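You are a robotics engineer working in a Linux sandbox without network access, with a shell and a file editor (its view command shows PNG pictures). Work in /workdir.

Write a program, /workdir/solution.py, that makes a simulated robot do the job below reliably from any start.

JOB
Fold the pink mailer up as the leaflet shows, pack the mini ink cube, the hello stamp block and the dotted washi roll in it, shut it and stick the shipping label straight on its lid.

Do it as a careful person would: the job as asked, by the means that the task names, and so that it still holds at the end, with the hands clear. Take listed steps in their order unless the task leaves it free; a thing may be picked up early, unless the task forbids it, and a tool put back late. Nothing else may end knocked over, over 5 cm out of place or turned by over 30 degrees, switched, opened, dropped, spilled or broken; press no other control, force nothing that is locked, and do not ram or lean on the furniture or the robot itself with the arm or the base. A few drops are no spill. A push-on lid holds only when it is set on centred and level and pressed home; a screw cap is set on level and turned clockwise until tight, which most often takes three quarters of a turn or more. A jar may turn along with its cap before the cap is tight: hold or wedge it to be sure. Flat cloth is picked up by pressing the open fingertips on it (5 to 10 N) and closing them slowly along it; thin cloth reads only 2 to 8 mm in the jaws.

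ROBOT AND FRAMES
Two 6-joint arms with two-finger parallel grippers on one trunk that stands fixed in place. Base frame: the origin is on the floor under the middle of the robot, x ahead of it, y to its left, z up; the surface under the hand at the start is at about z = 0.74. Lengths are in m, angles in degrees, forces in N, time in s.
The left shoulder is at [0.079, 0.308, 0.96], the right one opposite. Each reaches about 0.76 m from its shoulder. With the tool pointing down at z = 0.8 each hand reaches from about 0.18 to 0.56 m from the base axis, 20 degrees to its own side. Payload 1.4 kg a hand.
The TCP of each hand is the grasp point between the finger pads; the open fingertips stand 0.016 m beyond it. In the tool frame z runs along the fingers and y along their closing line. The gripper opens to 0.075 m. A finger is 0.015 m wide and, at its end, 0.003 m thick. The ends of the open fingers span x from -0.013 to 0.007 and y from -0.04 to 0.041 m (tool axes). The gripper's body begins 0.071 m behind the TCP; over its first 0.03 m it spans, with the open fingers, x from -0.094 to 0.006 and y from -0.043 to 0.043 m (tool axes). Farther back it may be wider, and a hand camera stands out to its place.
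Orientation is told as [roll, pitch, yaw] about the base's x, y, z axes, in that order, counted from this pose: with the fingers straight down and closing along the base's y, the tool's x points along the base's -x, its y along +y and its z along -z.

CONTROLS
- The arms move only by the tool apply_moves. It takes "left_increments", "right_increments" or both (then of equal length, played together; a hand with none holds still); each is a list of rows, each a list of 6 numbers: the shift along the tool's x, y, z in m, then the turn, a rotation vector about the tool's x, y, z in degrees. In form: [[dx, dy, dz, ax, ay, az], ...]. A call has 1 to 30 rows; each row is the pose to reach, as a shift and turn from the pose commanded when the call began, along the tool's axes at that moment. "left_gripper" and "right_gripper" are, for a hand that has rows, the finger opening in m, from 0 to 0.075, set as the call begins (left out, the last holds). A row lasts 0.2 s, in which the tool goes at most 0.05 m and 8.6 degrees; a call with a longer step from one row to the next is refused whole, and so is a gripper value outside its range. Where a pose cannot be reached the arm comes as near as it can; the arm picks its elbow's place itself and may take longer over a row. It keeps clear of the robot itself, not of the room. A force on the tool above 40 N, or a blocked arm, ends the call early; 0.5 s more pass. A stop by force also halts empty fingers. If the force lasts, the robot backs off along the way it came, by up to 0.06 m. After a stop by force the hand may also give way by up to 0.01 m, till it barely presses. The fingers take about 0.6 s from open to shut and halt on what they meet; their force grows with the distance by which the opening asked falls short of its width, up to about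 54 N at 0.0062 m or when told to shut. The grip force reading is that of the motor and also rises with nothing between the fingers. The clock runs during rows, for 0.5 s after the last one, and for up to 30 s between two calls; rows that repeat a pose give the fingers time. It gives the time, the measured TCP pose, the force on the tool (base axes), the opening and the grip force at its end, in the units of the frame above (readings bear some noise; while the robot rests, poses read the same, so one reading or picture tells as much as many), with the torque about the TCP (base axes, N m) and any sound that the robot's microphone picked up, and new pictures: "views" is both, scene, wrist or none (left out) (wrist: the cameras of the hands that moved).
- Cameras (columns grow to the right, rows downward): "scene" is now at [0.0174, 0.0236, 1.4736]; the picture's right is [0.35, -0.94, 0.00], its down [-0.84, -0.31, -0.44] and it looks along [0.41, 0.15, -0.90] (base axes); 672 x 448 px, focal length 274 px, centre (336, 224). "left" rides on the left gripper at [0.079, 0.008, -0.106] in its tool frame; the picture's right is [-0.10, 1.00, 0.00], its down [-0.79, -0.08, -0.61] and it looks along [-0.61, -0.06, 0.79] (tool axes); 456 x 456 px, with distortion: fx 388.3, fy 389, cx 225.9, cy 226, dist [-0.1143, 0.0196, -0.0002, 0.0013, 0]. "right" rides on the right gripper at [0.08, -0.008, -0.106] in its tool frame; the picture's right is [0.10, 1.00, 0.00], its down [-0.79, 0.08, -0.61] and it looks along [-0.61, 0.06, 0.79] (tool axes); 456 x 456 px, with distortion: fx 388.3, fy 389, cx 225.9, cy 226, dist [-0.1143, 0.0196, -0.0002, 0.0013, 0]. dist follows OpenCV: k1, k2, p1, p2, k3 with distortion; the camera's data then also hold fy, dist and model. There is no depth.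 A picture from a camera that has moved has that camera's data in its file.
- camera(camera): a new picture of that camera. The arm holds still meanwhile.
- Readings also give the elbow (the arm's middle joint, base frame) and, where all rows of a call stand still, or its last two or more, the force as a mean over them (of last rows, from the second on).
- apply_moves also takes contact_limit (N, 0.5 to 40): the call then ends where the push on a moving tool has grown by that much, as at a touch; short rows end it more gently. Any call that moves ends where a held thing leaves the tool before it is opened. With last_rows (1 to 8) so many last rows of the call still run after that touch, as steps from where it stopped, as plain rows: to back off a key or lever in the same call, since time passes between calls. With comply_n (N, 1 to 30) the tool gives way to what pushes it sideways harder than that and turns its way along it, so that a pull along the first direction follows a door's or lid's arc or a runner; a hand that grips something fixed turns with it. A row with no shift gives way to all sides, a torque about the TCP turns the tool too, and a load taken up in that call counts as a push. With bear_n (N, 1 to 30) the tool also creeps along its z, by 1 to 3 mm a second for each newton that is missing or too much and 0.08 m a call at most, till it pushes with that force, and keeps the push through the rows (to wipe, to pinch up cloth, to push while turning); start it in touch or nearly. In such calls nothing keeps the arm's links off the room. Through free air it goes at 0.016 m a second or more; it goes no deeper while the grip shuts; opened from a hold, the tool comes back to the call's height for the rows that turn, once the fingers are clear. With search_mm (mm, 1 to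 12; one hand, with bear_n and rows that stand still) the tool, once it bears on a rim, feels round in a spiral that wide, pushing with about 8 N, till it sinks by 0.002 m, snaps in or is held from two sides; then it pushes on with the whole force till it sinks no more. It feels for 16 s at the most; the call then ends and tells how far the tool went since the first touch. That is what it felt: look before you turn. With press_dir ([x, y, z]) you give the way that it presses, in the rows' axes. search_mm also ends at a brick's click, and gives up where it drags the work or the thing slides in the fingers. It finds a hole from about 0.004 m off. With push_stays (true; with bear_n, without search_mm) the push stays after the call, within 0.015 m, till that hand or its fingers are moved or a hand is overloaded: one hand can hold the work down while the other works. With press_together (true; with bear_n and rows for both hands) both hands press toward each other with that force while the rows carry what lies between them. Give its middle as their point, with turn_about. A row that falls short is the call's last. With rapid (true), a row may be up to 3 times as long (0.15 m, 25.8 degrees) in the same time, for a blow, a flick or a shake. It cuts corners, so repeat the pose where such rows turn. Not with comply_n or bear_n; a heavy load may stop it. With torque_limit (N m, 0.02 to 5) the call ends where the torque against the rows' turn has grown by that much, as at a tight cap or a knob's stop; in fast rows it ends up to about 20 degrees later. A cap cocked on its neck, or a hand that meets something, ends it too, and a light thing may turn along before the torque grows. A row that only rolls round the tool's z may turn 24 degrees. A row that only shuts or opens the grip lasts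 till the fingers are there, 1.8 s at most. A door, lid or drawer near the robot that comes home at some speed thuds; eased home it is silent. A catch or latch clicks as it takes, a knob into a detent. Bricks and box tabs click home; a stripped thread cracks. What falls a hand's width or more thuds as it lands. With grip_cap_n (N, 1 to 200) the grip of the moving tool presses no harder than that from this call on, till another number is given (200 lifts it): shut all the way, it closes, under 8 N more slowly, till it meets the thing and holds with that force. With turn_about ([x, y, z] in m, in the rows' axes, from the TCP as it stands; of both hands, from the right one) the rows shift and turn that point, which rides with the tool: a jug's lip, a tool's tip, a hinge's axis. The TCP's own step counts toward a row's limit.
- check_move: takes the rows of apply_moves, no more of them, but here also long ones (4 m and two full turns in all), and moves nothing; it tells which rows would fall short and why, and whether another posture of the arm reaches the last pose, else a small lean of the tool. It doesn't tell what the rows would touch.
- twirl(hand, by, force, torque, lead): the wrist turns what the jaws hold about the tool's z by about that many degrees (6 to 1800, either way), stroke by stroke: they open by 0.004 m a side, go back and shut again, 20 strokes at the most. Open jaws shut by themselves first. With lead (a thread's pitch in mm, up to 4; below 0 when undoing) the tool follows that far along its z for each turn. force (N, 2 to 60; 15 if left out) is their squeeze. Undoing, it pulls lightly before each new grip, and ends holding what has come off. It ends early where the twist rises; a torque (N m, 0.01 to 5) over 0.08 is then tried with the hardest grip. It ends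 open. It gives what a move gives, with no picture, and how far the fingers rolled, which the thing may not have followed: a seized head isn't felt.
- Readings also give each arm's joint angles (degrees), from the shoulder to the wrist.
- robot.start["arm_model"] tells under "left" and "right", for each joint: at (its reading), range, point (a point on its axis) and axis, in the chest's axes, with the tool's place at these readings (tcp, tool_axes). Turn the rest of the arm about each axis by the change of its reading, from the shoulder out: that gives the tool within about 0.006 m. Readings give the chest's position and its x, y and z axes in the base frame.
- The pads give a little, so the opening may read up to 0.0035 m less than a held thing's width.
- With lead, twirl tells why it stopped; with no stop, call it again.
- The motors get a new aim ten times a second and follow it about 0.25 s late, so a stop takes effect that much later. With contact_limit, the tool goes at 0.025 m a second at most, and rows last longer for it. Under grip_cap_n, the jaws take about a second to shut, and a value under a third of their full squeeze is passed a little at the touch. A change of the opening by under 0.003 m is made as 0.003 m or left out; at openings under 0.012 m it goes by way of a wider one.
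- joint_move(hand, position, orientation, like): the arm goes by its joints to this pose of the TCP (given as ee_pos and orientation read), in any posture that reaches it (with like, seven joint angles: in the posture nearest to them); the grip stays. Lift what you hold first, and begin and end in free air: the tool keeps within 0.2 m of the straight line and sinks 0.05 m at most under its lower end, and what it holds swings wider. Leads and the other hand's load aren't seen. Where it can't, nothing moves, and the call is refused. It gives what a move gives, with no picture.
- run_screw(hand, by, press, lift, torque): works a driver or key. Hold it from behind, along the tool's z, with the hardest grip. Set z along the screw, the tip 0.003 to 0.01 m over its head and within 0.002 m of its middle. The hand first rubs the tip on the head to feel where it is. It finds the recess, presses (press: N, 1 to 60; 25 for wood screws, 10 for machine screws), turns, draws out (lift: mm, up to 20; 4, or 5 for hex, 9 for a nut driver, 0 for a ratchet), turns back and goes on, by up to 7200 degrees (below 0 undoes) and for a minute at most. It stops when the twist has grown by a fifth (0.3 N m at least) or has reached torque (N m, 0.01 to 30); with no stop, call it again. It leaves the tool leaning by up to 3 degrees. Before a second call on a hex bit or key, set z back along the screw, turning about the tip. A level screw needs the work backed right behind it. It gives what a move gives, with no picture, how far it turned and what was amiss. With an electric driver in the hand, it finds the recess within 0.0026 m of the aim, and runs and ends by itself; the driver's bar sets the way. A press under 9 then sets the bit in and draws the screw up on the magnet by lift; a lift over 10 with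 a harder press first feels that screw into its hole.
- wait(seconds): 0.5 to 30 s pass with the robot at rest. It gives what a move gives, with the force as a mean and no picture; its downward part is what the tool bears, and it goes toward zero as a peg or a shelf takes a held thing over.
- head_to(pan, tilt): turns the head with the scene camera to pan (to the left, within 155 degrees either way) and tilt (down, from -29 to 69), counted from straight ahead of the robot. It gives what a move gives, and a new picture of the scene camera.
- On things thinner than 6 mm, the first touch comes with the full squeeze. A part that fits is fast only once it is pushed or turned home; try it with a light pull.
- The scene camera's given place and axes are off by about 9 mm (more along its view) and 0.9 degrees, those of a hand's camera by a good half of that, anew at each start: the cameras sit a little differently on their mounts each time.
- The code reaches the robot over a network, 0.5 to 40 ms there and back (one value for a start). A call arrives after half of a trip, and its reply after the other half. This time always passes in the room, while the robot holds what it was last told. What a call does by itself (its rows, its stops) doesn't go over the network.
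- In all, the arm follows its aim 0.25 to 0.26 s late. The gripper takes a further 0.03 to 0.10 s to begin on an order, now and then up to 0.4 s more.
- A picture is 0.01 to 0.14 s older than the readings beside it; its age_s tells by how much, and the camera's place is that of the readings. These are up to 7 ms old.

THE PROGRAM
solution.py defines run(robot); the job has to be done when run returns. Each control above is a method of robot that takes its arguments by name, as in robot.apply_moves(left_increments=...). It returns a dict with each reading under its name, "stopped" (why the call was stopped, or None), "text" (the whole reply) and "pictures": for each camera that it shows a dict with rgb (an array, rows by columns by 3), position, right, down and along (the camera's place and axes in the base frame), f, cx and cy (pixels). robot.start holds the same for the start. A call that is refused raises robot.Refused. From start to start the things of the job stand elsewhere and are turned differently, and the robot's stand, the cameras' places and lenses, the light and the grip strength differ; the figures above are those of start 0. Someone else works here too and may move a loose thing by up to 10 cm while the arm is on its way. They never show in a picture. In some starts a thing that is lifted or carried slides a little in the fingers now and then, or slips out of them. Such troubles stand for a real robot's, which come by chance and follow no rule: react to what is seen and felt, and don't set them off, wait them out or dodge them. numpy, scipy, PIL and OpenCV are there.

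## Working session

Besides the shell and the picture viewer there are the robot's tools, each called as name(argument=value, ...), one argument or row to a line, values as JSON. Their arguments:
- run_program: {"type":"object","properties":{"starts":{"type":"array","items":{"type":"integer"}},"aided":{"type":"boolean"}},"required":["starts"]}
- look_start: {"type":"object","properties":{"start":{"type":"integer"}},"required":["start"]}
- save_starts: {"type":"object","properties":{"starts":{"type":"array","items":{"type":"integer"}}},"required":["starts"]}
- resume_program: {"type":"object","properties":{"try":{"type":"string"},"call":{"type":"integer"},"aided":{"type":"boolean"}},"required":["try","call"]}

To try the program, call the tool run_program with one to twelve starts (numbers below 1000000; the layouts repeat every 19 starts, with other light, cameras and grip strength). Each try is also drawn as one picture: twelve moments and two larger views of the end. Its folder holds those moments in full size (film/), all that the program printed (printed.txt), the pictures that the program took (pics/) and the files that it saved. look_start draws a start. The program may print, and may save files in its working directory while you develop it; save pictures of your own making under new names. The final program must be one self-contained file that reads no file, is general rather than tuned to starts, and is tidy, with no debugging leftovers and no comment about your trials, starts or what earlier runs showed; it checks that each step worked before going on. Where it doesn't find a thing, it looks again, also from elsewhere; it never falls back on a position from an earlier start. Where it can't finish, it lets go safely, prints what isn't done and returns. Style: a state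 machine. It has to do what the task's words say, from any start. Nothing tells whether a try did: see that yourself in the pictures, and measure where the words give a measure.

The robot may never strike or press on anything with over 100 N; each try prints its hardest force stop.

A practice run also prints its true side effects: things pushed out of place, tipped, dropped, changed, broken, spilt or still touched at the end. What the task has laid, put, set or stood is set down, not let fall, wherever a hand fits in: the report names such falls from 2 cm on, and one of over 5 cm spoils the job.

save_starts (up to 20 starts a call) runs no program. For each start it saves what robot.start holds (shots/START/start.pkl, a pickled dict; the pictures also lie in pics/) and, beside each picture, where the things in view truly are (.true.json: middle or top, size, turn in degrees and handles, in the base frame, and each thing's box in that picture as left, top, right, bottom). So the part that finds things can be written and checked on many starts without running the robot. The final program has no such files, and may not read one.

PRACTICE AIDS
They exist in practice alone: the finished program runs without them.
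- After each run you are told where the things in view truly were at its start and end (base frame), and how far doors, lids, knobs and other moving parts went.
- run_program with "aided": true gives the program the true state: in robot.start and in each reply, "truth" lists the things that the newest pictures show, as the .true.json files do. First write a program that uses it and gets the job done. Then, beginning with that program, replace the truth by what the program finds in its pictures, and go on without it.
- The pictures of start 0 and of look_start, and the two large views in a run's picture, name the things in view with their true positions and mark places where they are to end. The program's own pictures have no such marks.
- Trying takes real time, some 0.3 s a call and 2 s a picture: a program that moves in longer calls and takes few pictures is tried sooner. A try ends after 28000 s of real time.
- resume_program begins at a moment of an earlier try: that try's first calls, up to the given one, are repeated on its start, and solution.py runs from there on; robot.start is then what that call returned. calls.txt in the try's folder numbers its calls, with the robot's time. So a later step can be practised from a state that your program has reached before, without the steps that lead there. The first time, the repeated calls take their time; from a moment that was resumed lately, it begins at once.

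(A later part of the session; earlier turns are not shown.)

```bash
cd /workdir && dev/py - <<'E'
import sys; sys.path.insert(0,'dev')
from ed import *
redef("    def sees(", '''    def sees(self, thing, view):
        if view is None:
            return False
        hidden = self.tracker.robot_mask(view)
        if thing is not self.label:
            hidden = np.maximum(hidden, view.mask_of([place(self.label.pose, lattice((-45, 106), *FEEDER[1:]))], 2))
        found = thing.find(view, hidden, self.mat)
        if found and PANELS["floor"].covers(place(inverse(self.tracker.box), [thing.pose[:3, 3]]))[0]:
            thing.find(view, hidden, self.mat, CARD)
        return found
''')
sub('''        for spot in spots[np.argsort(-hidden)]:
''','''        moved = 0 if thing.pose is None else norm(spots - thing.pose[:3, 3])
        for spot in spots[np.argsort(moved / 200 - hidden)]:
''')
redef("def parking(", '''def free_spots(room, item, box, for_folding):
    """Where on the mat an item could be left; the places that are near it and away from the robot come first."""
    others = [thing for thing in room.items if thing is not item]
    card = card_points(room.tracker.panels())
    spots = [spot for spot in place(room.mat, lattice(range(-170, 171, 20), range(-372, 373, 12), [0]))
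             if not (for_folding and in_the_way(item, spot + 8 * unit(box[:3, 3] - spot), box))
             and norm(card - spot).min() > item.radius + 15
             and all(norm(spot - thing.pose[:3, 3]) > item.radius + thing.radius + 22 for thing in others)]
    return sorted(spots, key=lambda spot: norm(spot - item.pose[:3, 3]) + 2 * max(0, 400 - spot[0]))[:120:3]


def parking(room, item, box, spots):
    """A hand, a grasp and a free pose to which they can bring an item, best one fit to pack it from; or None."""
    points = {hand: room.obstacles(hand, item) for hand in HANDS}
    picks = {hand: list(grasps(room, hand, item, item.pose, LEANS, points[hand])) for hand in HANDS}
    yaws = (0, -45, 45, 90)[:1 + item.symmetry // 60]
    for (packable, twist), spot, yaw in itertools.product(((True, 120), (False, 175)), spots, yaws):
        pose, hand = lying(*spot[:2], yaw), hand_beside(box, spot)
        if not picks[hand] or packable and not packing_grasp(room, hand, item, pose, box, points[hand]):
            continue
        for (side, lean), pick in itertools.product(grasps(room, hand, item, pose, LEANS, points[hand]), picks[hand]):
            stops = [shifted(stop, 25 * EZ) for stop in (item.pose @ item.grasp(*pick), pose @ item.grasp(side, lean))]
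            if pick[1] == lean and apart(*stops)[1] < twist and can_carry(room, hand, item, stops, points[hand]):
                return hand, pick, pose @ lying(0, 0, side - pick[0])
    return None


def tugging(room, item, spots):
    """A hand, its pose round an item that allows no proper grasp, and a free way along the mat."""
    here = item.pose[:3, 3]
    for hand in sorted(HANDS, key=lambda hand: -SIDE[hand] * here[1]):
        points = room.obstacles(hand, item)
        low = points[points[:, 2] < item.height + 5, None, :2]
        ways = [way for way in (unit(spot - here) * np.clip(norm(spot - here), 50, 110) for spot in spots)
                if norm(low - (here + np.outer((0.5, 0.75, 1), way))[:, :2]).min() > item.radius]
        headings = sorted(range(-180, 180, 15), key=abs)
        for way, short, lean, heading in itertools.product(ways[::15], (0, 6, 12), (10, -12, -32), headings):
            pose = lying(*here[:2], heading) @ frame(short * EX) @ item.grasp(0, lean)
            if room.allows(hand, [shifted(pose, 4 * EZ), shifted(pose, way + 4 * EZ), pose @ frame(-45 * EZ)], OPEN, points, 7):
                return hand, pose, way
    raise Trouble(f"there is no way to put the {item.name} aside")
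''')
redef("def put_back(", '''def open_and_rise(room):
    hand, room.load = room.load[0], None
    room.body.grip(hand, min(room.body.gap(hand) + 12, OPEN))
    room.body.move(hand, shifted(room.body.goal(hand), 40 * EZ))
    room.body.arms[hand].in_step = False


def put_back(room):
    """Returns the item to where it was taken, if it is still in the fingers."""
    hand, _, home = room.load
    if is_held(room):
        here = room.body.pose(hand)
        height = max(here[2, 3], 85 if apart(here, home)[0] > 60 else 0, home[2, 3] + 4)
        carry(room, *(shifted(pose, (height - pose[2, 3]) * EZ) for pose in (here, home)), shifted(home, 4 * EZ))
        put_down(room, 40 * EZ)
    else:
        open_and_rise(room)


def tug(room, item, hand, pose, way):
    """Catches an item between the wide open fingers, however it is turned, and draws it along the mat."""
    body, was = room.body, item.pose[:3, 3]
    room.travel(hand, pose @ frame(-45 * EZ), OPEN)
    room.sees(item, body.view(hand))
    require(norm(item.pose[:3, 3] - was) < 14, f"the {item.name} has been moved")
    pose = shifted(pose, pose[:3, 1] * (pose[:3, 1] @ (item.pose[:3, 3] - was)))
    body.move(hand, pose, speed=40)
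    body.grip(hand, 0, grip_cap_n=GRIP_ON_ITEMS)
    room.load = hand, item, pose
    body.move(hand, shifted(pose, way), speed=50)
    open_and_rise(room)
    return shifted(item.pose, way)


def transfer(room, item, hand, grasp, pose):
    pick(room, hand, item, grasp)
    start, end = room.body.goal(hand), pose @ item.grasp(*grasp)
    line = np.linspace(item.pose[:3, 3], pose[:3, 3], 20)
    crowded = any(norm(line - thing.pose[:3, 3]).min() < 85 for thing in room.items if thing is not item)
    rise = 25 if crowded else 9
    carry(room, shifted(start, (rise - 8) * EZ), shifted(end, rise * EZ), shifted(end, 4 * EZ))
    put_down(room, 40 * EZ)
    return pose
''')
redef("def put_aside(", '''def put_aside(room, item, box, for_folding):
    spots = free_spots(room, item, box, for_folding)
    plan = parking(room, item, box, spots)
    bring, (hand, *how) = (transfer, plan) if plan else (tug, tugging(room, item, spots))
    item.pose = bring(room, item, hand, *how)
    room.body.grip(hand, OPEN)
    require(room.sees(item, room.body.view(hand)), f"the {item.name} is not where it was put")
''')
E
grep -n "def mask_of" -A14 src/30_vision.py; dev/py dev/build.py dev until=wing fail=4 from=105.184:608
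```

```text
154:    def mask_of(self, lumps, grow):
155-        mask = np.zeros(self.rgb.shape[:2], np.uint8)
156-        for lump in lumps:
157-            ahead = (lump - self.pose[:3, 3]) @ self.pose[:3, 2] > 15
158-            if ahead.sum() >= 3:
159-                cv2.fillConvexPoly(mask, cv2.convexHull(self.project(lump[ahead]).round().astype(np.int32)), 1)
160-        return cv2.dilate(mask, np.ones((2 * grow + 1, 2 * grow + 1), np.uint8))
161-
162-
163-def sample(image, pixels, order=1):
164-    return map_coordinates(image, [pixels[..., 1], pixels[..., 0]], order=order, mode="nearest")
165-
166-
167-def redness(colours):
168-    """Above zero on the pink card, near zero on grey things, below zero on the green mat."""
```

resume_program(
  try="105_start184",
  call=608,
  aided=true,
)

```text
start 184: the program ran to its end; ended at 923 s after 58 calls; force stops 0; side effects: none; picture: runs/109_start184/film.png
truly, at the start (base frame, m): pink mailer middle [0.279, 0.04, 0.75], turned -86.0 degrees; mini ink cube middle [0.271, 0.296, 0.758], turned -9.0 degrees; pink mailer inside top [0.283, 0.04, 0.752], turned -86.0 degrees; hello stamp block middle [0.264, 0.374, 0.758], turned 89.0 degrees; dotted washi roll middle [0.369, 0.25, 0.757], turned 78.0 degrees; shipping label middle [0.337, -0.306, 0.824], turned -90.0 degrees; pink mailer right outer wall middle [0.288, -0.07, 0.75], turned to 0.0 degrees (shut 90.0, open 0.0); pink mailer right wall top middle [0.29, -0.099, 0.75], turned to -0.0 degrees (shut 90.0, open 0.0); pink mailer right front ear middle [0.211, -0.068, 0.75], turned to -0.0 degrees (shut 90.0, open 0.0); green project mat middle [0.322, 0.009, 0.744], turned -90.0 degrees; pink mailer right back ear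 middle [0.363, -0.056, 0.75], turned to 0.0 degrees (shut 90.0, open 0.0); pink mailer right inner wall middle [0.292, -0.128, 0.75], turned to -0.0 degrees (shut 90.0, open 0.0); pink mailer front wall middle [0.202, 0.034, 0.75], turned to 0.0 degrees (shut 90.0, open 0.0); pink mailer back wall middle [0.357, 0.046, 0.75], turned to -0.0 degrees (shut 90.0, open 0.0); pink mailer right lid wing middle [0.441, -0.039, 0.75], turned to 0.0 degrees (shut 90.0, open 0.0); pink mailer lid middle [0.433, 0.052, 0.75], turned to -0.0 degrees (shut 90.0, open 0.0)
truly, at the end (base frame, m): pink mailer middle [0.359, 0.018, 0.75], turned -88.0 degrees; mini ink cube middle [0.338, 0.047, 0.761], turned -88.0 degrees; pink mailer inside top [0.362, 0.018, 0.752], turned -88.0 degrees; hello stamp block middle [0.344, -0.012, 0.761], turned 2.0 degrees; dotted washi roll middle [0.387, 0.028, 0.76], turned 77.0 degrees; shipping label middle [0.338, -0.305, 0.824], turned -90.0 degrees; label feeder middle [0.383, -0.306, 0.786], turned -90.0 degrees; pink mailer left lid wing middle [0.408, 0.11, 0.854], turned to 0.0 degrees (shut 90.0, open 0.0); pink mailer left wall top middle [0.356, 0.098, 0.804], turned to 79.9 degrees (shut 90.0, open 0.0); pink mailer left front ear middle [0.327, 0.097, 0.776], turned to 89.4 degrees (shut 90.0, open 0.0); pink mailer left outer wall middle [0.356, 0.101, 0.777], turned to 89.5 degrees (shut 90.0, open 0.0); pink mailer left inner wall middle [0.356, 0.094, 0.779], turned to 99.2 degrees (shut 90.0, open 0.0); pink mailer right lid wing middle [0.413, -0.072, 0.854], turned to 0.0 degrees (shut 90.0, open 0.0); pink mailer right wall top middle [0.361, -0.062, 0.804], turned to 79.8 degrees (shut 90.0, open 0.0); pink mailer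 right inner wall middle [0.361, -0.059, 0.779], turned to 99.3 degrees (shut 90.0, open 0.0); pink mailer tuck flap middle [0.409, 0.019, 0.926], turned to 0.7 degrees (shut 90.0, open 0.0)
truly, parts that move: pink mailer right outer wall turns from 90 (shut) to 0 (open) degrees: 0 at the start, 0 to 90.5 on the way, 89.5 at the end; pink mailer right wall top turns from 90 (shut) to 0 (open) degrees: -0 at the start, -0.2 to 98.5 on the way, 79.8 at the end; pink mailer right front ear turns from 90 (shut) to 0 (open) degrees: -0 at the start, -0 to 155.2 on the way, 89.4 at the end; pink mailer right back ear turns from 90 (shut) to 0 (open) degrees: 0 at the start, -9.9 to 153.7 on the way, 89.4 at the end; pink mailer right inner wall turns from 90 (shut) to 0 (open) degrees: -0 at the start, -0 to 110.6 on the way, 99.3 at the end; pink mailer front wall turns from 90 (shut) to 0 (open) degrees: 0 at the start, 0 to 89.6 on the way, 89.6 at the end; pink mailer back wall turns from 90 (shut) to 0 (open) degrees: -0 at the start, -0 to 146.8 on the way, 89.3 at the end; pink mailer right lid wing turns from 90 (shut) to 0 (open) degrees: 0 at the start, 0 to 0 on the way, 0 at the end
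```

```bash
cd /workdir && V='settle|find (teal|purple)|look' W=150 dev/lg 109 608 900
```

```text
[609] back_off r[-101 -447 200] e[-0.3 0.5 -0.1] F[0 -0 0] g74.7/0 W2/3 front:90 back:89 lo:90 lt:80 li:99 lfe:89 lbe:89 :T359,18,2 teal:338,47,12,-88
[610] back_off l[-86 358 43] e[0.4 -0.4 0.2] F[-0 0 -0] g74.7/0 W2/3 
[612] travel l[-83 421 197] e[-0.1 -0 -2.6] F[0 -0 2] g74.7/0 W4/2 front:88 ro:89 rt:80 rfe:89
[614] travel r[-101 -449 199] e[-0.7 0.1 -1 ] F[0 0 1] g74.7/0 W4/3 
[615] find tan s NOT FOUND (array([165., 367.,   9.]), 88.0, 0)
[616] find tan s NOT FOUND (array([165., 367.,   9.]), 88.0, 0)
[617] travel l[-83 421 197] e[-0.1 0.1 -2.6] F[0 -0 2] g74.7/0 W2/3 
[618] travel r[-101 -449 199] e[-0.7 0.1 -1 ] F[0 0 1] g74.7/0 W4/2 
[619] find tan s NOT FOUND (array([165., 367.,   9.]), 88.0, 0)
[620] travel l[-115 360 121] e[-0.3 -0.6 -2 ] F[0 -0 1] g74.7/0 W1/4 front:90 lid:1 flap:1
[621] find tan l [168.5 365.8 -91.5] (array([165., 367.,   9.]), 88.0, 0)
[622] travel l[-157 353 44] e[2 -0.4 -0.8] F[-0 0 -0] g74.7/0 W1/3 
[623] find tan l [169.  364.9 -91.5] (array([165., 367.,   9.]), 88.0, 0)
[624] tug l[-186 353 7] e[-3.2 -0.2 0.6] F[1 -0 1] g74.7/0 W1/3 
[625] tug l[-186 353 6] e[-3.6 0.2 0.2] F[1 -0 1] g51.6/15 W1/3 tan:165,367,10,89
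[626] tug l[-72 354 6] e[1 0.1 0.3] F[-0 0 -0] g51.6/16 W4/3 tan:279,371,10,89 t1
[627] open_and_rise l[-72 354 6] e[1.1 -0.2 0.3] F[-0 0 -0] g63.6/0 W3/3 tan:279,371,9,89
[628] open_and_rise l[-72 353 46] e[0.4 -0.8 0.2] F[-0 0 -0] g63.6/0 W2/3 
[629] put_aside l[-72 353 46] e[0.4 -0.9 0.2] F[-0 0 -0] g74.7/0 W1/3 
[630] find tan l [282.9 369.2 -91.5] (array([279., 371.,   9.]), 89.0, 0)
== 630 pack right f0 t=867.3
[632] travel l[-83 421 200] e[-0.2 -0.4 0.2] F[0 -0 -0] g74.7/0 W3/3 front:88
[633] travel r[-101 -449 199] e[-0.7 0.1 -1 ] F[0 0 1] g74.7/0 W2/2 
[634] find tan s [283.4 366.1 -90. ] (array([279., 371.,   9.]), 89.0, 0)
[635] travel l[-75 354 38] e[-3.9 -0.7 -3.4] F[-0 -0 3] g74.7/0 W2/1 front:90
[636] find tan l [282.3 367.1 -91.5] (array([279., 371.,   9.]), 89.0, 0)
[637] pick l[-74 354 26] e[-2.4 -1.5 -1.8] F[0 -0 2] g59.7/0 W2/3 
[638] pick l[-74 355 4] e[-2.6 -1.4 -1.4] F[0 -0 1] g53.7/0 W2/3 
[642] pick l[-72 357 7] e[-0.5 0.8 1.3] F[0 0 -2] g33.6/16 W1/2 tan:278,371,10,89
[643] carry l[-72 357 13] e[-0.1 1.1 -0.7] F[-0 -1 2] g33.6/16 W4/3 tan:278,372,16,88
[644] carry l[-74 357 34] e[-2.3 0.7 -0.1] F[0 -0 0] g33.6/16 W3/2 tan:276,372,36,88
[645] carry l[-7 175 31] e[-2.2 -0.2 -2.4] F[-0 0 2] g33.6/16 W2/2 tan:347,193,35,2
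[646] carry l[-20 125 74] e[-1.8 0.1 -1.7] F[0 0 1] g33.6/16 W3/3 tan:335,143,78,1
[649] carry l[-19 -33 76] e[-1.8 0.2 -1.5] F[0 0 0] g33.6/16 W3/2 ro:90 ri:99 rbe:89 tan:339,-15,80,2
[650] carry l[-15 -32 32] e[-2.1 1.3 -1 ] F[0 -0 0] g33.6/16 W1/3 tan:343,-14,37,2
[651] carry l[-14 -31 28] e[-2.6 2.5 -2.3] F[0 -0 0] g33.6/16 W4/3 tan:345,-13,32,2 t1
[652] carry l[-13 -32 14] e[-2 0.6 0 ] F[0 -0 -0] g33.6/16 W3/3 tan:346,-15,18,2
[656] put_down l[-15 -29 8] e[-3.4 3.7 -1.3] F[1 -0 -2] g33.6/16 W3/2 tan:344,-12,13,2 t1
[657] put_down l[-14 -29 8] e[-3.1 3.8 -1.6] F[1 -0 -0] g33.6/16 W6/2 
[658] put_down l[-13 -31 9] e[-1.5 2 -1.1] F[0 -0 0] g40.5/0 W2/3 tan:344,-12,12,2
[659] put_down l[-11 -32 29] e[0.6 1.4 -2.6] F[-0 0 1] g40.5/0 W4/2 
[660] put_down l[-20 -32 82] e[-0.5 0.6 -2.3] F[-0 0 1] g40.5/0 W3/2 
== 660 pack right f0 t=909.6
[662] travel l[-17 -31 218] e[1.9 2.5 -2 ] F[-1 -0 1] g74.7/0 W5/3 lo:89
[663] travel l[-81 421 200] e[-1.4 -0.3 -0.5] F[0 -0 0] g74.7/0 W3/2 front:88 lo:90 ro:89
[664] travel r[-103 -448 199] e[-0.7 0.1 -0.9] F[0 0 1] g74.7/0 W2/3 
[665] find tan s [347.2 -13.8   2.7] (array([344., -12.,  12.]), 2.0, 0)
[665] find tan s [346.  -13.8   3.1] (array([344., -12.,  12.]), 2.0, 0)
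== 665 END wing t=919.6
[666] end W2/3 front:88 back:89 lo:90 lt:80 li:99 lfe:89 lbe:89 lw:0 ro:89 rt:80 rfe:89 rw:0 :T359,18,2 teal:338,47,12,-88 tan:344,-12,12,2 purple:387
```

```bash
cd /workdir && S=1 dev/lg 105.184 | cut -c1-420; V='settle' W=135 dev/lg 105.184 179 205
```

```text
184: 0 survey l;6 calibrate l;54 make_room l;54 square_up l;83 raise_lid l;117 square_up l;179 raise_lid l;!the mailer does not stay in its place;197 raise_lid left f1;223 square_up l;285 stand_ear l;310 lift_front l;327 stand_back l;358 first_back_ear l;382 stand_front l;405 side_wall l;452 change_sides l;457 other_ears r;495 side_wall r;537 pack r;572 pack r;601 pack r;!the stamp block is not where it was;608 pack 

[179] look s box [291.8  14.5  -0.8] T290,16,-1 agr 0.68 223 front=-1~2(2) back=4~3(29) lid=2~2 lt=-1~2(-0) li=-1~2(-0) lbe=2(0) lw=1~2
== 179 raise_lid left f0 t=255.5
[180] travel r[-2 -38 27] e[-1.7 -0.7 -1.3] F[0 -1 1] g56.1/0 W3/1 front:0 back:26
[182] look rs box [291.2  14.8  -0.7] T290,16,-1 agr 0.69 102/157 front=1(0) back=6~3(26) lid=2~2(-0) lbe=2 lw=1~2 ro=-1(0) rfe=1~2(0) 
[183] press_on r[-3 -38 13] e[-2.9 -0.5 -0.7] F[0 -0 0] g56.1/0 W3/2 
[187] press_on r[-4 -40 6] e[-3.6 -3.2 0.1] F[1 1 -4] g55.8/0 W3/7 
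[188] press_on r[-7 -43 1] e[-6.9 -5.5 -4.7] F[1 -0 -23] g55.8/0 W3/26 
[189] travel l[232 91 26] e[12.2 45.1 0.1] F[-2 -6 -1] g59.4/0 W9/26 back:18 :T294,14,-4
[191] look ls box [295.7  12.6  -4.2] T294,14,-4 agr 0.81 10/154 front=1(0) back=9~3(18) lid=3~2 flap=-0~3(1) lfe=1 lbe=2 lw=1~2(0) ro=
[192] travel l[230 91 24] e[10.3 45.5 -1.5] F[-2 -6 -0] g59.4/0 W10/26 back:17 :T298,12,-7
[194] look ls box [299.4  10.5  -7.5] T298,12,-7 agr 0.87 11/172 front=1(0) back=11~2(17) lid=3~2 flap=-0~3(1) lfe=1 lbe=2 lw=1~2(0) ro
[195] travel l[228 91 25] e[8.2 45.5 -0.5] F[-1 -6 -1] g59.4/0 W12/27 :T301,10,-10
[197] look ls box [303.    8.2 -10.7] T301,10,-10 agr 0.94 10/184 front=1(0) back=13~2(17) lid=3~2 flap=-0~3(1) lfe=1 lbe=2~2 lw=1~2(0)
!! raise_lid: the mailer does not stay in its place
== 197 raise_lid left f1 t=275.2
[198] back_off l[217 108 24] e[-1.6 2.7 -1.3] F[0 -1 0] g60.0/0 W2/27 
[199] let_go r[-6 -37 8] e[0.1 -4.2 1.6] F[0 2 -3] g56.1/0 W3/2 back:18 lid:-2 :T302,10,-11 z1 t1
[200] let_go r[-6 -32 25] e[0 0.2 -1.1] F[-0 -1 1] g56.1/0 W3/3 back:21 :T302,10,-11 z4 t4
[201] back_off r[-6 -32 25] e[0.1 0.1 -0.4] F[0 -0 1] g56.1/0 W4/5 
[202] back_off r[-2 -58 64] e[-0.6 0.7 -0.6] F[-0 -0 1] g56.1/0 W3/3 
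[204] travel r[-0 -39 27] e[-0 -1.6 -1.4] F[-0 -0 1] g56.1/0 W3/3 
```

```bash
cd /workdir && V='settle|travel' W=135 dev/lg 105.186 134 215
```

```text
[134] press_on r[1 -42 6] e[1 -4.9 -0.3] F[0 2 -4] g55.9/0 W3/10 
[135] press_on r[-4 -43 -0] e[-4.4 -6 -6.2] F[-0 -0 -21] g55.9/0 W3/27 
[138] look ls box [335.  -33.5  -0.2] T336,-34,0 agr 0.97 31/229 
[139] pry_lid l[220 46 9] e[0.4 0.7 2.7] F[0 -0 -1] g59.7/0 W2/28 :T337,-34,0
[140] pry_lid l[217 43 4] e[-2.6 2 -1.2] F[0 -1 -3] g59.7/0 W10/27 back:0
[141] pry_lid l[216 35 5] e[-3.8 -3.3 -1 ] F[1 -5 -2] g60.0/2 W6/26 
[142] pry_lid l[159 -6 143] e[-5.5 -44 14.7] F[-0 0 1] g59.7/0 W6/29 :T338,-35,-1
[144] pry_lid l[208 48 56] e[-1.9 0.5 -5.5] F[-0 0 1] g59.7/0 W7/28 
[145] pry_lid l[209 58 96] e[-1 -0.2 -5.5] F[-1 0 1] g59.7/0 W8/28 
[148] look lrs box [337.1 -34.6  -1.4] T338,-35,-1 agr 0.73 6/64/225 front=-1(0) back=-5(0) flap=1(0) lo=-1
[151] look ls box [336.8 -34.6  -1.3] T338,-35,-1 agr 0.98 35/249 front=-1(0) back=-1(0) flap=1(0) lo=-1 lbe=1
[152] lift_lid l[223 53 17] e[-1.7 -0.4 0.1] F[0 0 -0] g1.0/0 W4/28 
[153] lift_lid l[90 35 163] e[-5.3 -2.6 -2 ] F[0 1 1] g1.0/0 W1/28 
[154] swing_lid l[209 40 66] e[-2.8 1.1 -3 ] F[0 -0 0] g1.0/0 W4/27 
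[155] swing_lid l[212 90 76] e[0.3 0.4 -3.3] F[-1 0 1] g1.0/0 W8/28 
[158] look lrs box [337.2 -34.6  -1.3] T338,-35,-1 agr 0.93 26/72/249 front=-1(0) flap=1(0) lo=-1 lt=-1 li=-1
!! raise_lid: the back wall does not stay up
== 158 raise_lid left f1 t=234.8
[159] back_off l[212 90 75] e[0.3 0.4 -1.1] F[-0 -0 0] g1.0/0 W5/27 
[160] back_off l[187 120 100] e[0.5 0.2 -2.3] F[-1 0 1] g1.0/0 W5/28 
[161] let_go r[-1 -41 6] e[0.5 -5.3 -0.3] F[0 2 -2] g55.9/0 W4/10 
[162] let_go r[-2 -40 24] e[-0.4 -3.8 -2.2] F[-0 1 -0] g55.9/0 W3/2 
[163] back_off r[-8 -35 19] e[-6 4.5 -5.1] F[-0 -4 6] g55.9/0 W5/5 
[164] back_off r[-8 -60 60] e[-6.3 6.4 -3.4] F[-0 -3 4] g55.9/0 W4/3 
[168] look rs box [336.7 -34.3  -1.5] T338,-35,-1 agr 0.93 124/259 back=-1(0) flap=1 li=-1
[169] press_on r[-2 -38 12] e[-1.9 -1.3 -1.9] F[0 -1 1] g55.9/0 W4/3 
[171] press_on r[-5 -39 6] e[-5 -2 0.2] F[1 1 -4] g55.9/0 W5/8 
[172] press_on r[-11 -39 2] e[-10.6 -1.9 -4.6] F[1 -1 -22] g55.9/0 W4/24 
[176] look ls box [336.8 -34.7  -1.3] T338,-35,-1 agr 0.97 29/229 back=-1(0) flap=1(0) li=-1
[177] pry_lid l[220 45 10] e[-0.1 -0 3 ] F[1 -0 -1] g59.5/0 W6/24 
[178] pry_lid l[217 42 5] e[-3 1 -1.2] F[1 -1 -3] g59.7/0 W12/24 
[179] pry_lid l[215 36 5] e[-4.6 -1.6 -1.1] F[1 -6 -3] g60.0/2 W15/25 
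[180] pry_lid l[157 -15 146] e[-7.4 -52.6 17.4] F[-0 0 1] g59.5/0 W7/25 lid:0 :T339,-36,-2
[182] pry_lid l[209 47 57] e[-1 -0.5 -4.1] F[-0 0 1] g59.5/0 W13/25 
[183] pry_lid l[209 59 95] e[-0.8 1.1 -6.2] F[-1 0 1] g59.5/0 W2/25 
[186] look lrs box [337.6 -35.5  -2.3] T339,-36,-2 agr 0.91 32/76/224 front=1(0) lid=1 lo=-1 lt=-1 li=-1 lfe=-1 rfe=1~2(0)
[190] look ls box [338.  -35.4  -2.3] T339,-36,-2 agr 0.98 35/248 front=1(0) back=-1(0) flap=1(0) lo=-1 lt=-1~2 li=-1~2 lfe=-1 rfe=1~2(
[191] lift_lid l[223 53 18] e[-1.9 0.1 1.3] F[1 -0 -1] g0.0/0 W6/24 
[192] lift_lid l[92 36 163] e[-4.2 -2.4 -2.3] F[-0 1 1] g0.0/0 W4/25 
[193] swing_lid l[212 39 69] e[0.4 0.2 -0.5] F[-0 1 0] g0.0/0 W2/24 
[194] swing_lid l[212 90 74] e[-0.1 0.4 -5 ] F[-1 1 1] g0.0/0 W4/25 
[197] look lrs box [337.8 -35.6  -2.3] T339,-36,-2 agr 0.91 26/78/247 front=1(0) back=-1(0) lid=1 lo=-1 lt=-1~2 li=-2~2 lfe=-1 rfe=1~2(
!! raise_lid: the back wall does not stay up
== 197 raise_lid left f2 t=279.9
[198] back_off l[212 90 74] e[-0 0.2 -0.1] F[0 -0 -0] g0.0/0 W5/24 
[199] back_off l[187 120 98] e[0 -0.2 -3 ] F[-1 0 1] g0.0/0 W5/25 
[200] let_go r[-5 -39 7] e[-4.4 -3.2 0.3] F[1 2 -3] g55.9/0 W3/7 
[201] let_go r[-1 -37 26] e[-0.3 -0.9 -0.3] F[-0 1 -0] g55.9/0 W5/3 
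[202] back_off r[-1 -37 26] e[0.1 0.2 -0.2] F[-0 0 0] g55.9/0 W4/4 
[203] back_off r[-0 -64 65] e[-0.3 0.1 -0.1] F[-0 0 -0] g55.9/0 W4/3 
[207] look rs box [337.9 -35.4  -2.4] T339,-36,-2 agr 0.94 125/255 front=1(0) back=-1(-0) lid=1 li=-1~2 lfe=-1 rfe=1~2(0)
[208] press_on r[-1 -38 13] e[-1.4 -0.9 -1.1] F[0 -0 1] g55.9/0 W4/2 
[212] press_on r[-2 -39 6] e[-2.5 -2.1 -0 ] F[0 1 -4] g55.8/0 W4/10 back:0
[213] press_on r[-8 -38 1] e[-8.5 -1.3 -4.8] F[0 -1 -21] g55.9/0 W3/24 
```

```bash
cd /workdir && G='pry_|look l' W=125 dev/lg 105.186 214 330; echo; G='look|drag|==' W=125 dev/lg 105.184 116 179
```

```text
[217] look ls box [337.6 -35.6  -2.2] T339,-36,-2 agr 0.97 29/229 front=1(0) back=-1(0) li=-1~2 lfe=-1 rfe=1~2(0)
[218] pry_lid l[219 45 8] e[-1.4 0.3 1.6] F[1 -0 -1] g60.2/0 W5/25 
[219] pry_lid l[217 43 5] e[-3.2 2.5 -0.8] F[1 -1 -3] g60.2/0 W2/24 
[220] pry_lid l[215 35 5] e[-5 -2.6 -0.8] F[1 -5 -3] g60.5/2 W6/23 :T340,-36,-2
[221] pry_lid l[163 35 124] e[-1.9 -3.4 -4.6] F[-1 -4 2] g60.5/2 W6/25 back:40 lid:11
[223] pry_lid l[207 48 56] e[-2.6 -0.2 -5 ] F[-0 0 1] g60.2/0 W8/25 back:13
[224] pry_lid l[209 59 96] e[-1.3 0.7 -5.7] F[-0 0 1] g60.2/0 W2/25 
[227] look lrs box [338.1 -36.   -2.6] T340,-36,-2 agr 0.95 20/73/224 front=1(0) back=12(13) lid=1(-0) lt=-1~2 li=-1~2 lfe=-1
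[231] look ls box [338.2 -36.   -2.7] T340,-36,-2 agr 0.87 0/239 front=1(0) back=12~2(13) lid=1(-0) lt=-1~2 li=-1~2 lfe=-1 rf
[238] look lrs box [338.7 -36.3  -2.9] T340,-37,-3 agr 0.76 0/75/228 front=1(0) back=25~3(31) lid=1 flap=0(1) lt=-1~2 li=-2~2
[279] look ls box [353.3 -62.2  -0.9] T354,-61,-1 agr 0.83 60/120 front=1(0) back=28~5(28) lid=1~2 li=-1~2(0) lbe=1~2 rfe=1~2
[280] pry_front_ear l[-73 138 10] e[-1.1 1.6 -0.2] F[0 -0 0] g0.0/41 W2/25 
[281] pry_front_ear l[-73 137 1] e[-0.6 1 0.2] F[0 -0 -0] g0.0/41 W3/25 
[282] pry_front_ear l[-72 133 -1] e[0.3 0.8 -0.7] F[0 -1 -2] g0.0/41 W2/24 
[283] pry_front_ear l[-72 129 -1] e[0.2 0.3 -0.8] F[0 -4 -2] g0.0/40 W9/25 
[284] pry_front_ear l[-69 92 41] e[3.1 -5.6 -2.9] F[-0 -0 0] g0.0/41 W6/25 lfe:9 :T354,-62,-1
[285] pry_front_ear l[-73 137 30] e[-1 1.2 -1.1] F[-0 -0 1] g0.0/41 W6/25 front:0
[288] look lrs box [353.6 -61.6  -0.9] T354,-62,-1 agr 0.76 76/50/122 back=28~6(28) lid=1~2 lo=1(0) li=-1~2(0) lfe=9(9) lbe=1
[304] look ls box [353.1 -61.7  -0.9] T354,-62,-1 agr 0.88 75/125 front=1(0) back=28~7(28) lid=1~2 li=-1~2(0) lfe=9(9) lbe=1~
[305] pry_front_ear l[-73 138 10] e[-0.6 1.6 -0.4] F[0 -0 0] g0.0/40 W2/26 
[306] pry_front_ear l[-74 137 -0] e[-1.7 1.1 -1.5] F[0 0 1] g0.0/41 W2/25 
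[307] pry_front_ear l[-74 136 -0] e[-1.9 4.1 -0.5] F[0 -1 -2] g0.0/41 W2/24 
[308] pry_front_ear l[-74 130 -0] e[-1.8 0.8 -0.5] F[0 -6 -2] g0.0/40 W7/26 
[309] pry_front_ear l[-73 96 41] e[-0.6 -2.2 -3.4] F[0 -0 0] g0.0/41 W4/25 lfe:75
[310] pry_front_ear l[-73 137 30] e[-1.2 1.3 -1.1] F[0 -0 1] g0.0/40 W3/25 lfe:35
[313] look lrs box [353.5 -61.5  -0.9] T354,-62,-1 agr 0.83 75/94/121 back=28~8(28) lid=1~2 li=-1~2(0) lfe=33(35) lbe=1~2 rfe
[320] look lrs box [353.1 -61.5  -0.7] T354,-62,0 agr 0.83 125/86/135 back=28~8(28) lid=1~2 li=-1~2 lfe=90~3(89) lbe=1~2 ri=-
[323] look ls box [353.  -61.3  -0.7] T354,-62,0 agr 0.87 105/160 back=28~9(28) lid=1~2 lt=1~2 li=-1~2 lfe=90~4(89) lbe=1~3 r

[117] look lrs box [289.8   9.8  -1.1] T287,11,-1 agr 0.72 0/38/165 front=-1(0) back=24~2(31) lid=1 flap=-0~2(1) lo=-1 li=-1 
== 117 square_up left f0 t=178.7
[126] look ls box [289.    9.   -1.2] T287,11,-1 agr 0.85 17/196 front=-1(0) back=27~3(31) lid=2(1) lo=-1(0) ro=-1 rfe=1~2
[127] feel_into_slot l[-3 44 8] e[-3 2.6 -1.5] F[0 0 1] g60.0/0 W2/1 
[131] feel_into_slot l[-2 45 2] e[-2.5 3.6 -3.1] F[0 0 0] g60.0/0 W5/1 
[132] feel_into_slot l[1 55 3] e[1 -3.5 -0.8] F[-0 1 -2] g60.0/0 W4/1 back:30 :T286,21,-3
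[133] feel_into_slot l[1 54 2] e[0.5 5.2 -2 ] F[-0 -1 -3] g60.0/0 W5/2 
[134] drag l[22 56 3] e[-21.2 6.1 -0.9] F[2 -0 -3] g60.0/0 W6/2 back:29 lid:0 :T297,23,-6
[136] look ls box [299.4  20.7  -6.2] T297,23,-6 agr 0.65 8/207 front=-1(0) back=-11~3(29) lid=2(0) li=-1~2(-0) ro=-1 rfe=1~2
[137] drag l[30 47 2] e[-26.4 8.6 -1.9] F[3 -1 -4] g60.0/0 W7/2 back:28 :T320,21,-3
[139] look ls box [322.2  18.8  -3.5] T320,21,-3 agr 0.70 9/252 front=-1(0) back=-8~4(28) lid=2~2(-0) li=-1~2(-0) ro=-1 rfe=1
[140] drag l[20 43 1] e[-23 11.5 -2.6] F[2 -1 -3] g60.0/1 W11/2 :T334,17,0
[142] look ls box [336.   14.8  -0.4] T335,17,0 agr 0.73 10/253 front=-1(0) back=-4~4(28) lid=2~2(-0) li=-1~2(-0) ro=-1 rfe=1
[143] drag l[11 44 2] e[-17.1 14.5 -1.9] F[2 -2 -4] g60.0/0 W5/2 :T336,16,0
[145] look ls box [337.9  13.9  -0.3] T336,16,0 agr 0.75 10/254 front=-1(0) back=-0~3(28) lid=2~2(-0) lt=-1~2(-0) li=-1~2(-0)
[146] drag l[8 45 2] e[-13 16.5 -2.3] F[1 -2 -4] g60.0/1 W6/2 
[147] drag l[7 48 29] e[-1.1 1.9 -1.9] F[0 -0 1] g60.0/0 W4/1 back:27 :T336,18,0
[150] look s box [337.6  15.9  -0. ] T336,18,0 agr 0.73 289 front=-1(2) back=5~3(29) lid=2~2 lt=-1~2(-0) li=-1~2(-0) lw=1~2 r
[155] look ls box [337.4  15.9  -0. ] T336,18,0 agr 0.81 17/251 front=-1(0) back=6~3(27) lid=2~2(-0) li=-1~2(-0) lbe=1~2(0) l
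[156] feel_into_slot l[-1 41 9] e[-1.2 -0.4 0.1] F[0 0 0] g60.0/0 W2/3 
[160] feel_into_slot l[-3 44 5] e[-2.8 2.7 -0.3] F[0 -0 -2] g60.0/0 W5/4 
[161] feel_into_slot l[1 54 5] e[0.6 -4 0.7] F[-0 1 -2] g59.7/0 W4/3 :T335,26,-2
[162] feel_into_slot l[1 53 2] e[0.7 3.7 -1.5] F[-0 -1 -2] g60.0/0 W2/3 
[163] drag l[-19 45 3] e[16.3 2.1 -0.8] F[-2 -1 -2] g60.0/0 W6/4 :T326,20,4
[165] look ls box [327.9  17.9   3.9] T326,20,4 agr 0.73 9/252 front=-1(0) back=-12~3(27) lid=2~2 lt=-1~2(-0) li=-1~2(-0) lbe
[166] drag l[-30 40 3] e[14.1 -0 -0.7] F[-2 -0 -2] g60.0/1 W5/3 back:26 :T305,14,4
[168] look ls box [306.8  12.3   3.7] T305,14,4 agr 0.75 18/239 front=-1(0) back=-8~3(26) lid=2~2 lt=-1~2(-0) li=-1~2(-0) lbe
[169] drag l[-19 45 3] e[5.2 -0.5 -1 ] F[-1 0 -2] g60.0/0 W4/3 :T293,13,2
[171] look ls box [294.8  11.6   1.3] T293,13,2 agr 0.71 20/186 front=-1(0) back=-2~4(26) lid=2~2 li=-1~2(-0) lbe=2(0) lw=1~2
[172] drag l[-9 46 3] e[-2.3 0.1 -1.2] F[0 0 -2] g60.0/0 W4/2 :T292,13,1
[174] look ls box [294.5  12.1   0.7] T292,13,1 agr 0.76 19/187 front=-1(0) back=1~3(26) lid=2~2 lt=-1~2(-0) li=-1~2(-0) lbe=
[175] drag l[-8 46 3] e[-8.5 1.3 -1.1] F[1 0 -2] g60.0/0 W6/3 :T292,14,0
[176] drag l[-8 49 29] e[-0.5 1.4 -1.6] F[0 -0 1] g60.0/0 W3/2 :T290,16,-1
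[179] look s box [291.8  14.5  -0.8] T290,16,-1 agr 0.68 223 front=-1~2(2) back=4~3(29) lid=2~2 lt=-1~2(-0) li=-1~2(-0) lbe=2
== 179 raise_lid left f0 t=255.5
```

```bash
cd /workdir && for d in runs/09[27]_* runs/10[05]_*; do echo -n "${d:5} "; grep -h "pry_lid" $d/log.txt | grep -v settle | awk 'NR==3||NR==4' | sed -E 's/^\[[0-9]+\] [a-z_\/]+ //; s/ g[0-9.\/]+ W[0-9\/]+//; s/ (front|lid|flap|l[a-z]+|r[a-z]+):[-0-9]+//g; s/:T.*//' | tr '\n' '|' | cut -c1-130; echo; done
```

```text
092_start137 l[216 35 6] e[-3.8 -2.9 0.8] F[1 -5 -3] |l[164 36 125] e[-0.5 -1.9 -3.7] F[-2 -5 2] back:40|

092_start140 l[216 36 4] e[-4.2 -1.9 -1.3] F[1 -5 -3] |l[163 36 126] e[-1.6 -2 -2.3] F[-1 -5 1] back:40|

092_start144 
092_start146 l[216 35 6] e[-4.1 -2.5 0.3] F[1 -5 -3]|l[163 34 126] e[-1.5 -4.3 -2.6] F[-1 -4 2] back:41 |

092_start147 l[217 35 6] e[-3 -2.4 0.3] F[1 -5 -3] |l[220 44 9] e[-0 -0.8 2.4] F[0 0 -1] |

092_start148 
097_start159 l[216 35 5] e[-3.5 -2.8 -0.7] F[1 -5 -3]|l[164 34 128] e[-0.8 -4.3 -1 ] F[-1 -4 1] back:41 |

097_start163 l[216 35 6] e[-3.6 -3.2 -0 ] F[1 -5 -3]|l[163 34 126] e[-1.2 -4.1 -2.9] F[-1 -4 2] back:40 |

097_start166 l[217 35 5] e[-3.1 -2.6 -0.5] F[1 -5 -3] |l[164 35 125] e[-1 -3.3 -3.3] F[-1 -5 2] back:40 |

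097_start167 l[215 33 5] e[-5.2 -4.3 -0.3] F[1 -5 -3] |l[163 31 126] e[-2 -7.3 -2.6] F[-1 -4 2] back:41 |

097_start168 l[218 35 5] e[-2.4 -3.1 -1 ] F[0 -5 -2] back:0 |l[163 34 125] e[-1.7 -4.1 -3.5] F[-1 -4 2] back:40|

097_start169 
097_start170 l[221 35 9] e[0.8 -2.5 3.4] F[0 -5 -3] |l[169 35 134] e[4.6 -2.7 5 ] F[-1 -5 1] back:40 |

100_start152 l[216 37 6] e[-3.4 -1.1 0.8] F[1 -5 -3]|l[164 35 126] e[-0.8 -3.3 -2.5] F[-2 -5 2] back:40 |

100_start160 l[216 36 6] e[-3.5 -2.2 0.3] F[1 -5 -3] |l[164 36 126] e[-0.8 -2.5 -2.9] F[-1 -5 2] back:40|

100_start162 
100_start164 l[216 36 5] e[-4.1 -1.6 -0.5] F[1 -5 -3] |l[161 36 125] e[-3.5 -2 -3.6] F[-0 -5 1] back:40 |

100_start169 
100_start187 l[216 35 5] e[-3.5 -2.6 -0.4] F[1 -5 -3] |l[162 35 124] e[-2.1 -2.9 -4.5] F[-1 -5 2] back:40|

105_start181 r[218 -36 5] e[-2.2 2.1 -0.7] F[0 5 -2] |r[164 -34 127] e[-0.5 3.7 -1.5] F[-1 5 2] back:40 |

105_start184 l[217 35 6] e[-2.6 -2.5 -0.1] F[1 -5 -3]|l[163 36 126] e[-1.6 -2.5 -2.2] F[-1 -5 1] back:40 |

105_start186 l[216 35 5] e[-3.8 -3.3 -1 ] F[1 -5 -2] |l[159 -6 143] e[-5.5 -44 14.7] F[-0 0 1] |

105_start188 l[215 36 5] e[-4.8 -2.3 -0.9] F[1 -5 -3] |l[162 35 125] e[-2.3 -2.9 -3.7] F[-1 -5 2] back:40 |

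105_start191 l[215 35 6] e[-4.8 -2.8 0.7] F[1 -5 -3] |l[162 34 126] e[-2.6 -4 -3 ] F[-1 -5 1] back:41 |

105_start192 l[216 37 6] e[-3.9 -0.9 0.1] F[1 -5 -3]|l[162 36 125] e[-3 -1.6 -3.5] F[-1 -5 1] back:40 |

105_start199 l[218 35 5] e[-2.3 -2.9 -0.3] F[0 -5 -3] |l[164 34 126] e[-0.7 -3.7 -2.9] F[-2 -4 2] back:40 |
```

```bash
cd /workdir && cat dev/build.py | cut -c1-220; ls dev/*.py dev/exp* 2>/dev/null | tr '\n' ' '; sed -n 120,175p dev/harness.py | cut -c1-200; grep -n "def find_angle" -A22 src/40_tracker.py
```

```text
#!/usr/bin/env python3
"""build.py final | lib | dev [until=a,b] [fail=N] [from=RUN:CALL] [exp=FILE]"""
import sys,glob,base64,zlib
src=''.join(open(f).read() for f in sorted(glob.glob('/workdir/src/*.py'))); o=dict(a.split('=') for a in sys.argv[2:])
if sys.argv[1]!='final':
    src+=open('/workdir/dev/harness.py').read()
    open('/workdir/dev/lib.py','w').write(src)
    if sys.argv[1]=='lib': sys.exit()
    ck=None
    if 'from' in o:
        r,c=o['from'].split(':'); ck=base64.b85encode(zlib.compress(open(glob.glob(f'/workdir/runs/{int(r.split(".")[0]):03d}_{"start"+r.split(".")[1] if "." in r else "*"}/c{int(c):04d}.pkl')[0],'rb').read()))
    src+='\nRESUME=%r\nUNTIL=%r\nMAXFAIL=%s\n'%(ck,o.get('until','').split(','),o.get('fail',99))+(open(o['exp']).read() if 'exp' in o else '')
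compile(src,'solution.py','exec'); open('/workdir/solution.py','w').write(src.rstrip()+'\n')
dev/at.py dev/build.py dev/cam0.py dev/cases.py dev/ck.py dev/dry.py dev/e1.py dev/e2.py dev/e3.py dev/e3_full.py dev/e4.py dev/e5.py dev/e6.py dev/e7.py dev/e_back.py dev/e_ear.py dev/e_front.py dev/ed.py dev/fa.py dev/fer.py dev/fev.py dev/ffp.py dev/ft.py dev/geo.py dev/harness.py dev/kin.py dev/lay.py dev/lib.py dev/lib0.py dev/mont.py dev/mv.py dev/near.py dev/opt.py dev/opt2.py dev/plan.py dev/rf.py dev/rfall.py dev/ru.py dev/scan10.py dev/strokes.py dev/tab.py dev/top.py dev/wall.py dev/x_grip.py dev/x_probe.py dev/x_wing.py def main(robot):
    job=restore(robot); bad=0
    while job.state and job.state not in UNTIL and bad<MAXFAIL:
        checkpoint(job,f'{job.state} {job.worker.name} f{job.failures}'); job.step(); bad+=job.failures>0
    checkpoint(job,f'END {job.state}'); job.body.view('scene'); st(job,'end',[],True)
_print=print
def print(*a,**k):
    if 'spy' in G and not k: log('!!',*a)
    _print(*a,**k)
def run(robot):
    try: main(robot)
    except Exception as e: log('!!',traceback.format_exc()[-700:])
125:    def find_angle(self, views, crease):
126-        """Searches all of a crease's range for where its panels account best for the pictures' pink and edges."""
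127-        moved = [name for name in PANELS if crease in lineage(name)]
128-        still = {name: pose for name, pose in self.panels().items() if name not in moved}
129-        outlines = [place(pose, np.insert(PANELS[name].outline, 2, 1, axis=1)) for name, pose in still.items()]
130-        angles = np.arange(-14.0, 95.0, 2.0)
131-        trials = [folded(self.box, {**self.angles, crease: angle}) for angle in angles]
132-        score = -np.abs(angles - self.angles[crease]) / 400
133-        for view in views:
134-            evidence, light = self.evidence(view), np.log(view.colours(1.0)[..., 1] + 10)
135-            unexplained = np.minimum(evidence, 1.0 - view.mask_of(outlines, 1))
136-            score += view.read(unexplained, np.array([card_points(poses, moved) for poses in trials])).mean(axis=1)
137-            if crease == "lid":  # the walls' rims look the same as a shut lid's
138-                continue
139-            rim, eye = RIMS[crease], view.pose[:3, 3]
140-            for index, poses in enumerate(trials):
141-                face = CARD * (place(inverse(poses[crease]), eye)[2] > 0)
142-                inner, outer = (place(poses[crease], np.insert(rim[:, :2] + way * rim[:, 2:], 2, face, axis=1))
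143-                                for way in (-2.5, 2.5))
144-                step = np.tanh(np.abs(view.read(light, inner) - view.read(light, outer)) / 0.15)
145-                shown = (view.read(evidence, inner) > 0.5) & (view.read(np.abs(evidence), outer) > 0.99)
146-                score[index] += (step * shown * (first_hit(still, eye, inner) > 0.99)).mean()
147-        self.expect(crease, angles[score.argmax()], 3)
```

```bash
cd /workdir && cat > dev/x_pry.py <<'E'
def main(robot):
    job=restore(robot); hand=job.worker; hold_floor(job.helper)
    def trial(force,tilt,slow,lean=25):
        def pose(angle, out=0, up=0):
            point = (HALF_DEPTH + 163 * cos(angle), 67.4 + out, 163 * sin(angle) + up)
            return stance(point, 180, (max(lean, angle), 180), (tilt, 90), at=(6, 30, 0))
        def push(angle, inward, onward):
            return -onward * sin(angle), -inward, onward * cos(angle)
        hand.approach(pose(0, 8, 20), 60)
        hand.go(pose(0, 7, 1), speed=40)
        hand.go(pose(0, 3), speed=20, push=push(0, 1, -2.5))
        hand.go(pose(0), push=push(0, force, -2.5))
        e0=hand.miss()
        up=(0,0,.3,.6,1,1.5,2,3,4,8,10) if slow else (4,8,10)
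        hand.go(*map(pose, up), push=[push(angle, force, 1) for angle in up])
        e=hand.miss(); log('TRIAL',force,tilt,slow,lean,e0.round(1),e.round(1),'SLIP' if e[1]<-20 else 'ok',ang('back'))
        if e[1]<-20: hand.go(pose(10,10)); 
        else: hand.go(pose(5),pose(1),push=push(0,force,0)); hand.go(pose(1,10))
    for rep in range(3):
        for v in ((5.5,6,0),(5.5,12,0),(5.5,6,1),(4,6,0),(7.5,6,0),(5.5,2,0)):
            trial(*v)
E
dev/py dev/build.py dev from=105.186:126 exp=dev/x_pry.py
```

```text
(no output)
```

resume_program(
  try="105_start186",
  call=126,
  aided=true,
)

```text
start 186: the program ran to its end; ended at 296 s after 114 calls; force stops 0; side effects: km box is still touched; picture: runs/110_start186/film.png
truly, at the start (base frame, m): pink mailer middle [0.424, -0.052, 0.75], turned 121.0 degrees; mini ink cube middle [0.198, 0.212, 0.758], turned 45.0 degrees; pink mailer inside top [0.42, -0.055, 0.752], turned 121.0 degrees; hello stamp block middle [0.294, 0.18, 0.758], turned -162.0 degrees; dotted washi roll middle [0.42, 0.172, 0.757], turned -10.0 degrees; shipping label middle [0.383, -0.375, 0.824], turned -91.0 degrees; pink mailer lid middle [0.291, -0.132, 0.75], turned to -0.0 degrees (shut 90.0, open 0.0); pink mailer right inner wall middle [0.336, 0.092, 0.75], turned to -0.0 degrees (shut 90.0, open 0.0); pink mailer right wall top middle [0.351, 0.067, 0.75], turned to -0.0 degrees (shut 90.0, open 0.0); pink mailer back wall middle [0.357, -0.093, 0.75], turned to -0.0 degrees (shut 90.0, open 0.0); pink mailer left lid wing middle [0.338, -0.211, 0.75], turned to 0.0 degrees (shut 90.0, open 0.0); pink mailer right outer wall middle [0.367, 0.042, 0.75], turned to 0.0 degrees (shut 90.0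, open 0.0); pink mailer tuck flap middle [0.229, -0.17, 0.75], turned to -0.0 degrees (shut 90.0, open 0.0); pink mailer right lid wing middle [0.244, -0.055, 0.75], turned to 0.0 degrees (shut 90.0, open 0.0); pink mailer left back ear middle [0.411, -0.18, 0.75], turned to 0.0 degrees (shut 90.0, open 0.0); green project mat middle [0.374, -0.06, 0.744], turned -91.0 degrees
truly, at the end (base frame, m): pink mailer middle [0.346, -0.039, 0.75], turned -97.0 degrees; mini ink cube middle [0.198, 0.212, 0.758], turned 45.0 degrees; pink mailer inside top [0.35, -0.04, 0.752], turned -97.0 degrees; hello stamp block middle [0.403, 0.294, 0.758], turned 179.0 degrees; dotted washi roll middle [0.419, 0.211, 0.757], turned -12.0 degrees; shipping label middle [0.383, -0.375, 0.824], turned -91.0 degrees; green project mat middle [0.374, -0.06, 0.744], turned -91.0 degrees; pink mailer right outer wall middle [0.333, -0.149, 0.751], turned to 0.0 degrees (shut 90.0, open 0.0); pink mailer tuck flap middle [0.572, -0.067, 0.752], turned to 0.0 degrees (shut 90.0, open 0.0); pink mailer left lid wing middle [0.511, 0.032, 0.751], turned to 0.0 degrees (shut 90.0, open 0.0); pink mailer right wall top middle [0.329, -0.178, 0.751], turned to 0.0 degrees (shut 90.0, open 0.0); pink mailer lid middle [0.5, -0.058, 0.751], turned to 0.6 degrees (shut 90.0, open 0.0); pink mailer right back ear middle [0.41, -0.15, 0.751], turned to 0.1 degrees (shut 90.0, open 0.0); pink mailer right front ear middle [0.258, -0.132, 0.751], turned to 0.1 degrees (shut 90.0, open 0.0); pink mailer back wall middle [0.424, -0.049, 0.75], turned to -0.0 degrees (shut 90.0, open 0.0); pink mailer front wall middle [0.269, -0.03, 0.751], turned to 0.1 degrees (shut 90.0, open 0.0)
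truly, parts that move: pink mailer lid turns from 90 (shut) to 0 (open) degrees: -0 at the start, -0.1 to 4.8 on the way, 0.6 at the end; pink mailer right inner wall turns from 90 (shut) to 0 (open) degrees: -0 at the start, -0 to -0 on the way, 0 at the end; pink mailer right wall top turns from 90 (shut) to 0 (open) degrees: -0 at the start, -0 to -0 on the way, 0 at the end; pink mailer back wall turns from 90 (shut) to 0 (open) degrees: -0 at the start, -0 to 7.1 on the way, -0 at the end; pink mailer left lid wing turns from 90 (shut) to 0 (open) degrees: 0 at the start, 0 to 0 on the way, 0 at the end; pink mailer right outer wall turns from 90 (shut) to 0 (open) degrees: 0 at the start, 0 to 0.1 on the way, 0 at the end; pink mailer tuck flap turns from 90 (shut) to 0 (open) degrees: -0 at the start, -0 to -0 on the way, 0 at the end; pink mailer right lid wing turns from 90 (shut) to 0 (open) degrees: 0 at the start, 0 to 0 on the way, 0 at the end
```

```bash
cd /workdir && grep -hE "TRIAL|!!|Error" runs/110_*/log.txt | cut -c1-150
```

```text
TRIAL 5.5 6 0 25 [-4.8 -2.3 -1.2] [-2.8 -5.  -4.9] ok 5.8
TRIAL 5.5 12 0 25 [-4.5 -2.  -1.2] [-3.5 -2.4 -5.4] ok 6.2
TRIAL 5.5 6 1 25 [-5.2 -1.8 -1.5] [-3.6 -2.9 -7.1] ok 5.8
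TRIAL 4 6 0 25 [-4.  -2.2 -1.4] [-3.6 -2.1 -2. ] ok 7.1
TRIAL 7.5 6 0 25 [-4.2 -2.1 -1.3] [-0.7 -8.2 -3. ] ok 6.3
TRIAL 5.5 2 0 25 [-3.1 -1.5 -0.4] [-2.2 -1.9 -6.5] ok 5.4
TRIAL 5.5 6 0 25 [-4.  -1.7 -1.5] [-2.6 -2.  -5.9] ok 5.7
TRIAL 5.5 12 0 25 [-4.9 -2.  -1.3] [-4.  -2.1 -5.7] ok 5.7
TRIAL 5.5 6 1 25 [-4.3 -2.6 -0.6] [-3.3 -3.9 -5.2] ok 5.9
TRIAL 4 6 0 25 [-3.3 -1.6 -0.6] [-3.8 -1.9 -1.1] ok 7.0
TRIAL 7.5 6 0 25 [-3.5 -2.4 -0.6] [  0.4 -10.6  -1.3] ok 6.8
!! ~~~~~^^^^
```

```bash
cd /workdir && sed -i 's/up=(0,0,.3,.6,1,1.5,2,3,4,8,10) if slow else (4,8,10)/up=(2,4,6,8,10,12,14,16,18) if slow else (4,8,12,16,18)/; s/pose(10,10)/pose(18,10)/; s/hand.go(pose(5),pose(1),push=push(0,force,0))/hand.go(pose(10),pose(1),push=push(0,2,0))/; s/for v in .*/for v in ((5.5,6,0),(3.5,6,0),(4.5,6,0),(4.5,12,0),(5.5,12,0),(4.5,6,1),(3.5,12,0),(3.5,18,0)):/; s/range(3)/range(2)/' dev/x_pry.py && dev/py dev/build.py dev from=105.186:126 exp=dev/x_pry.py
```

```text
(no output)
```

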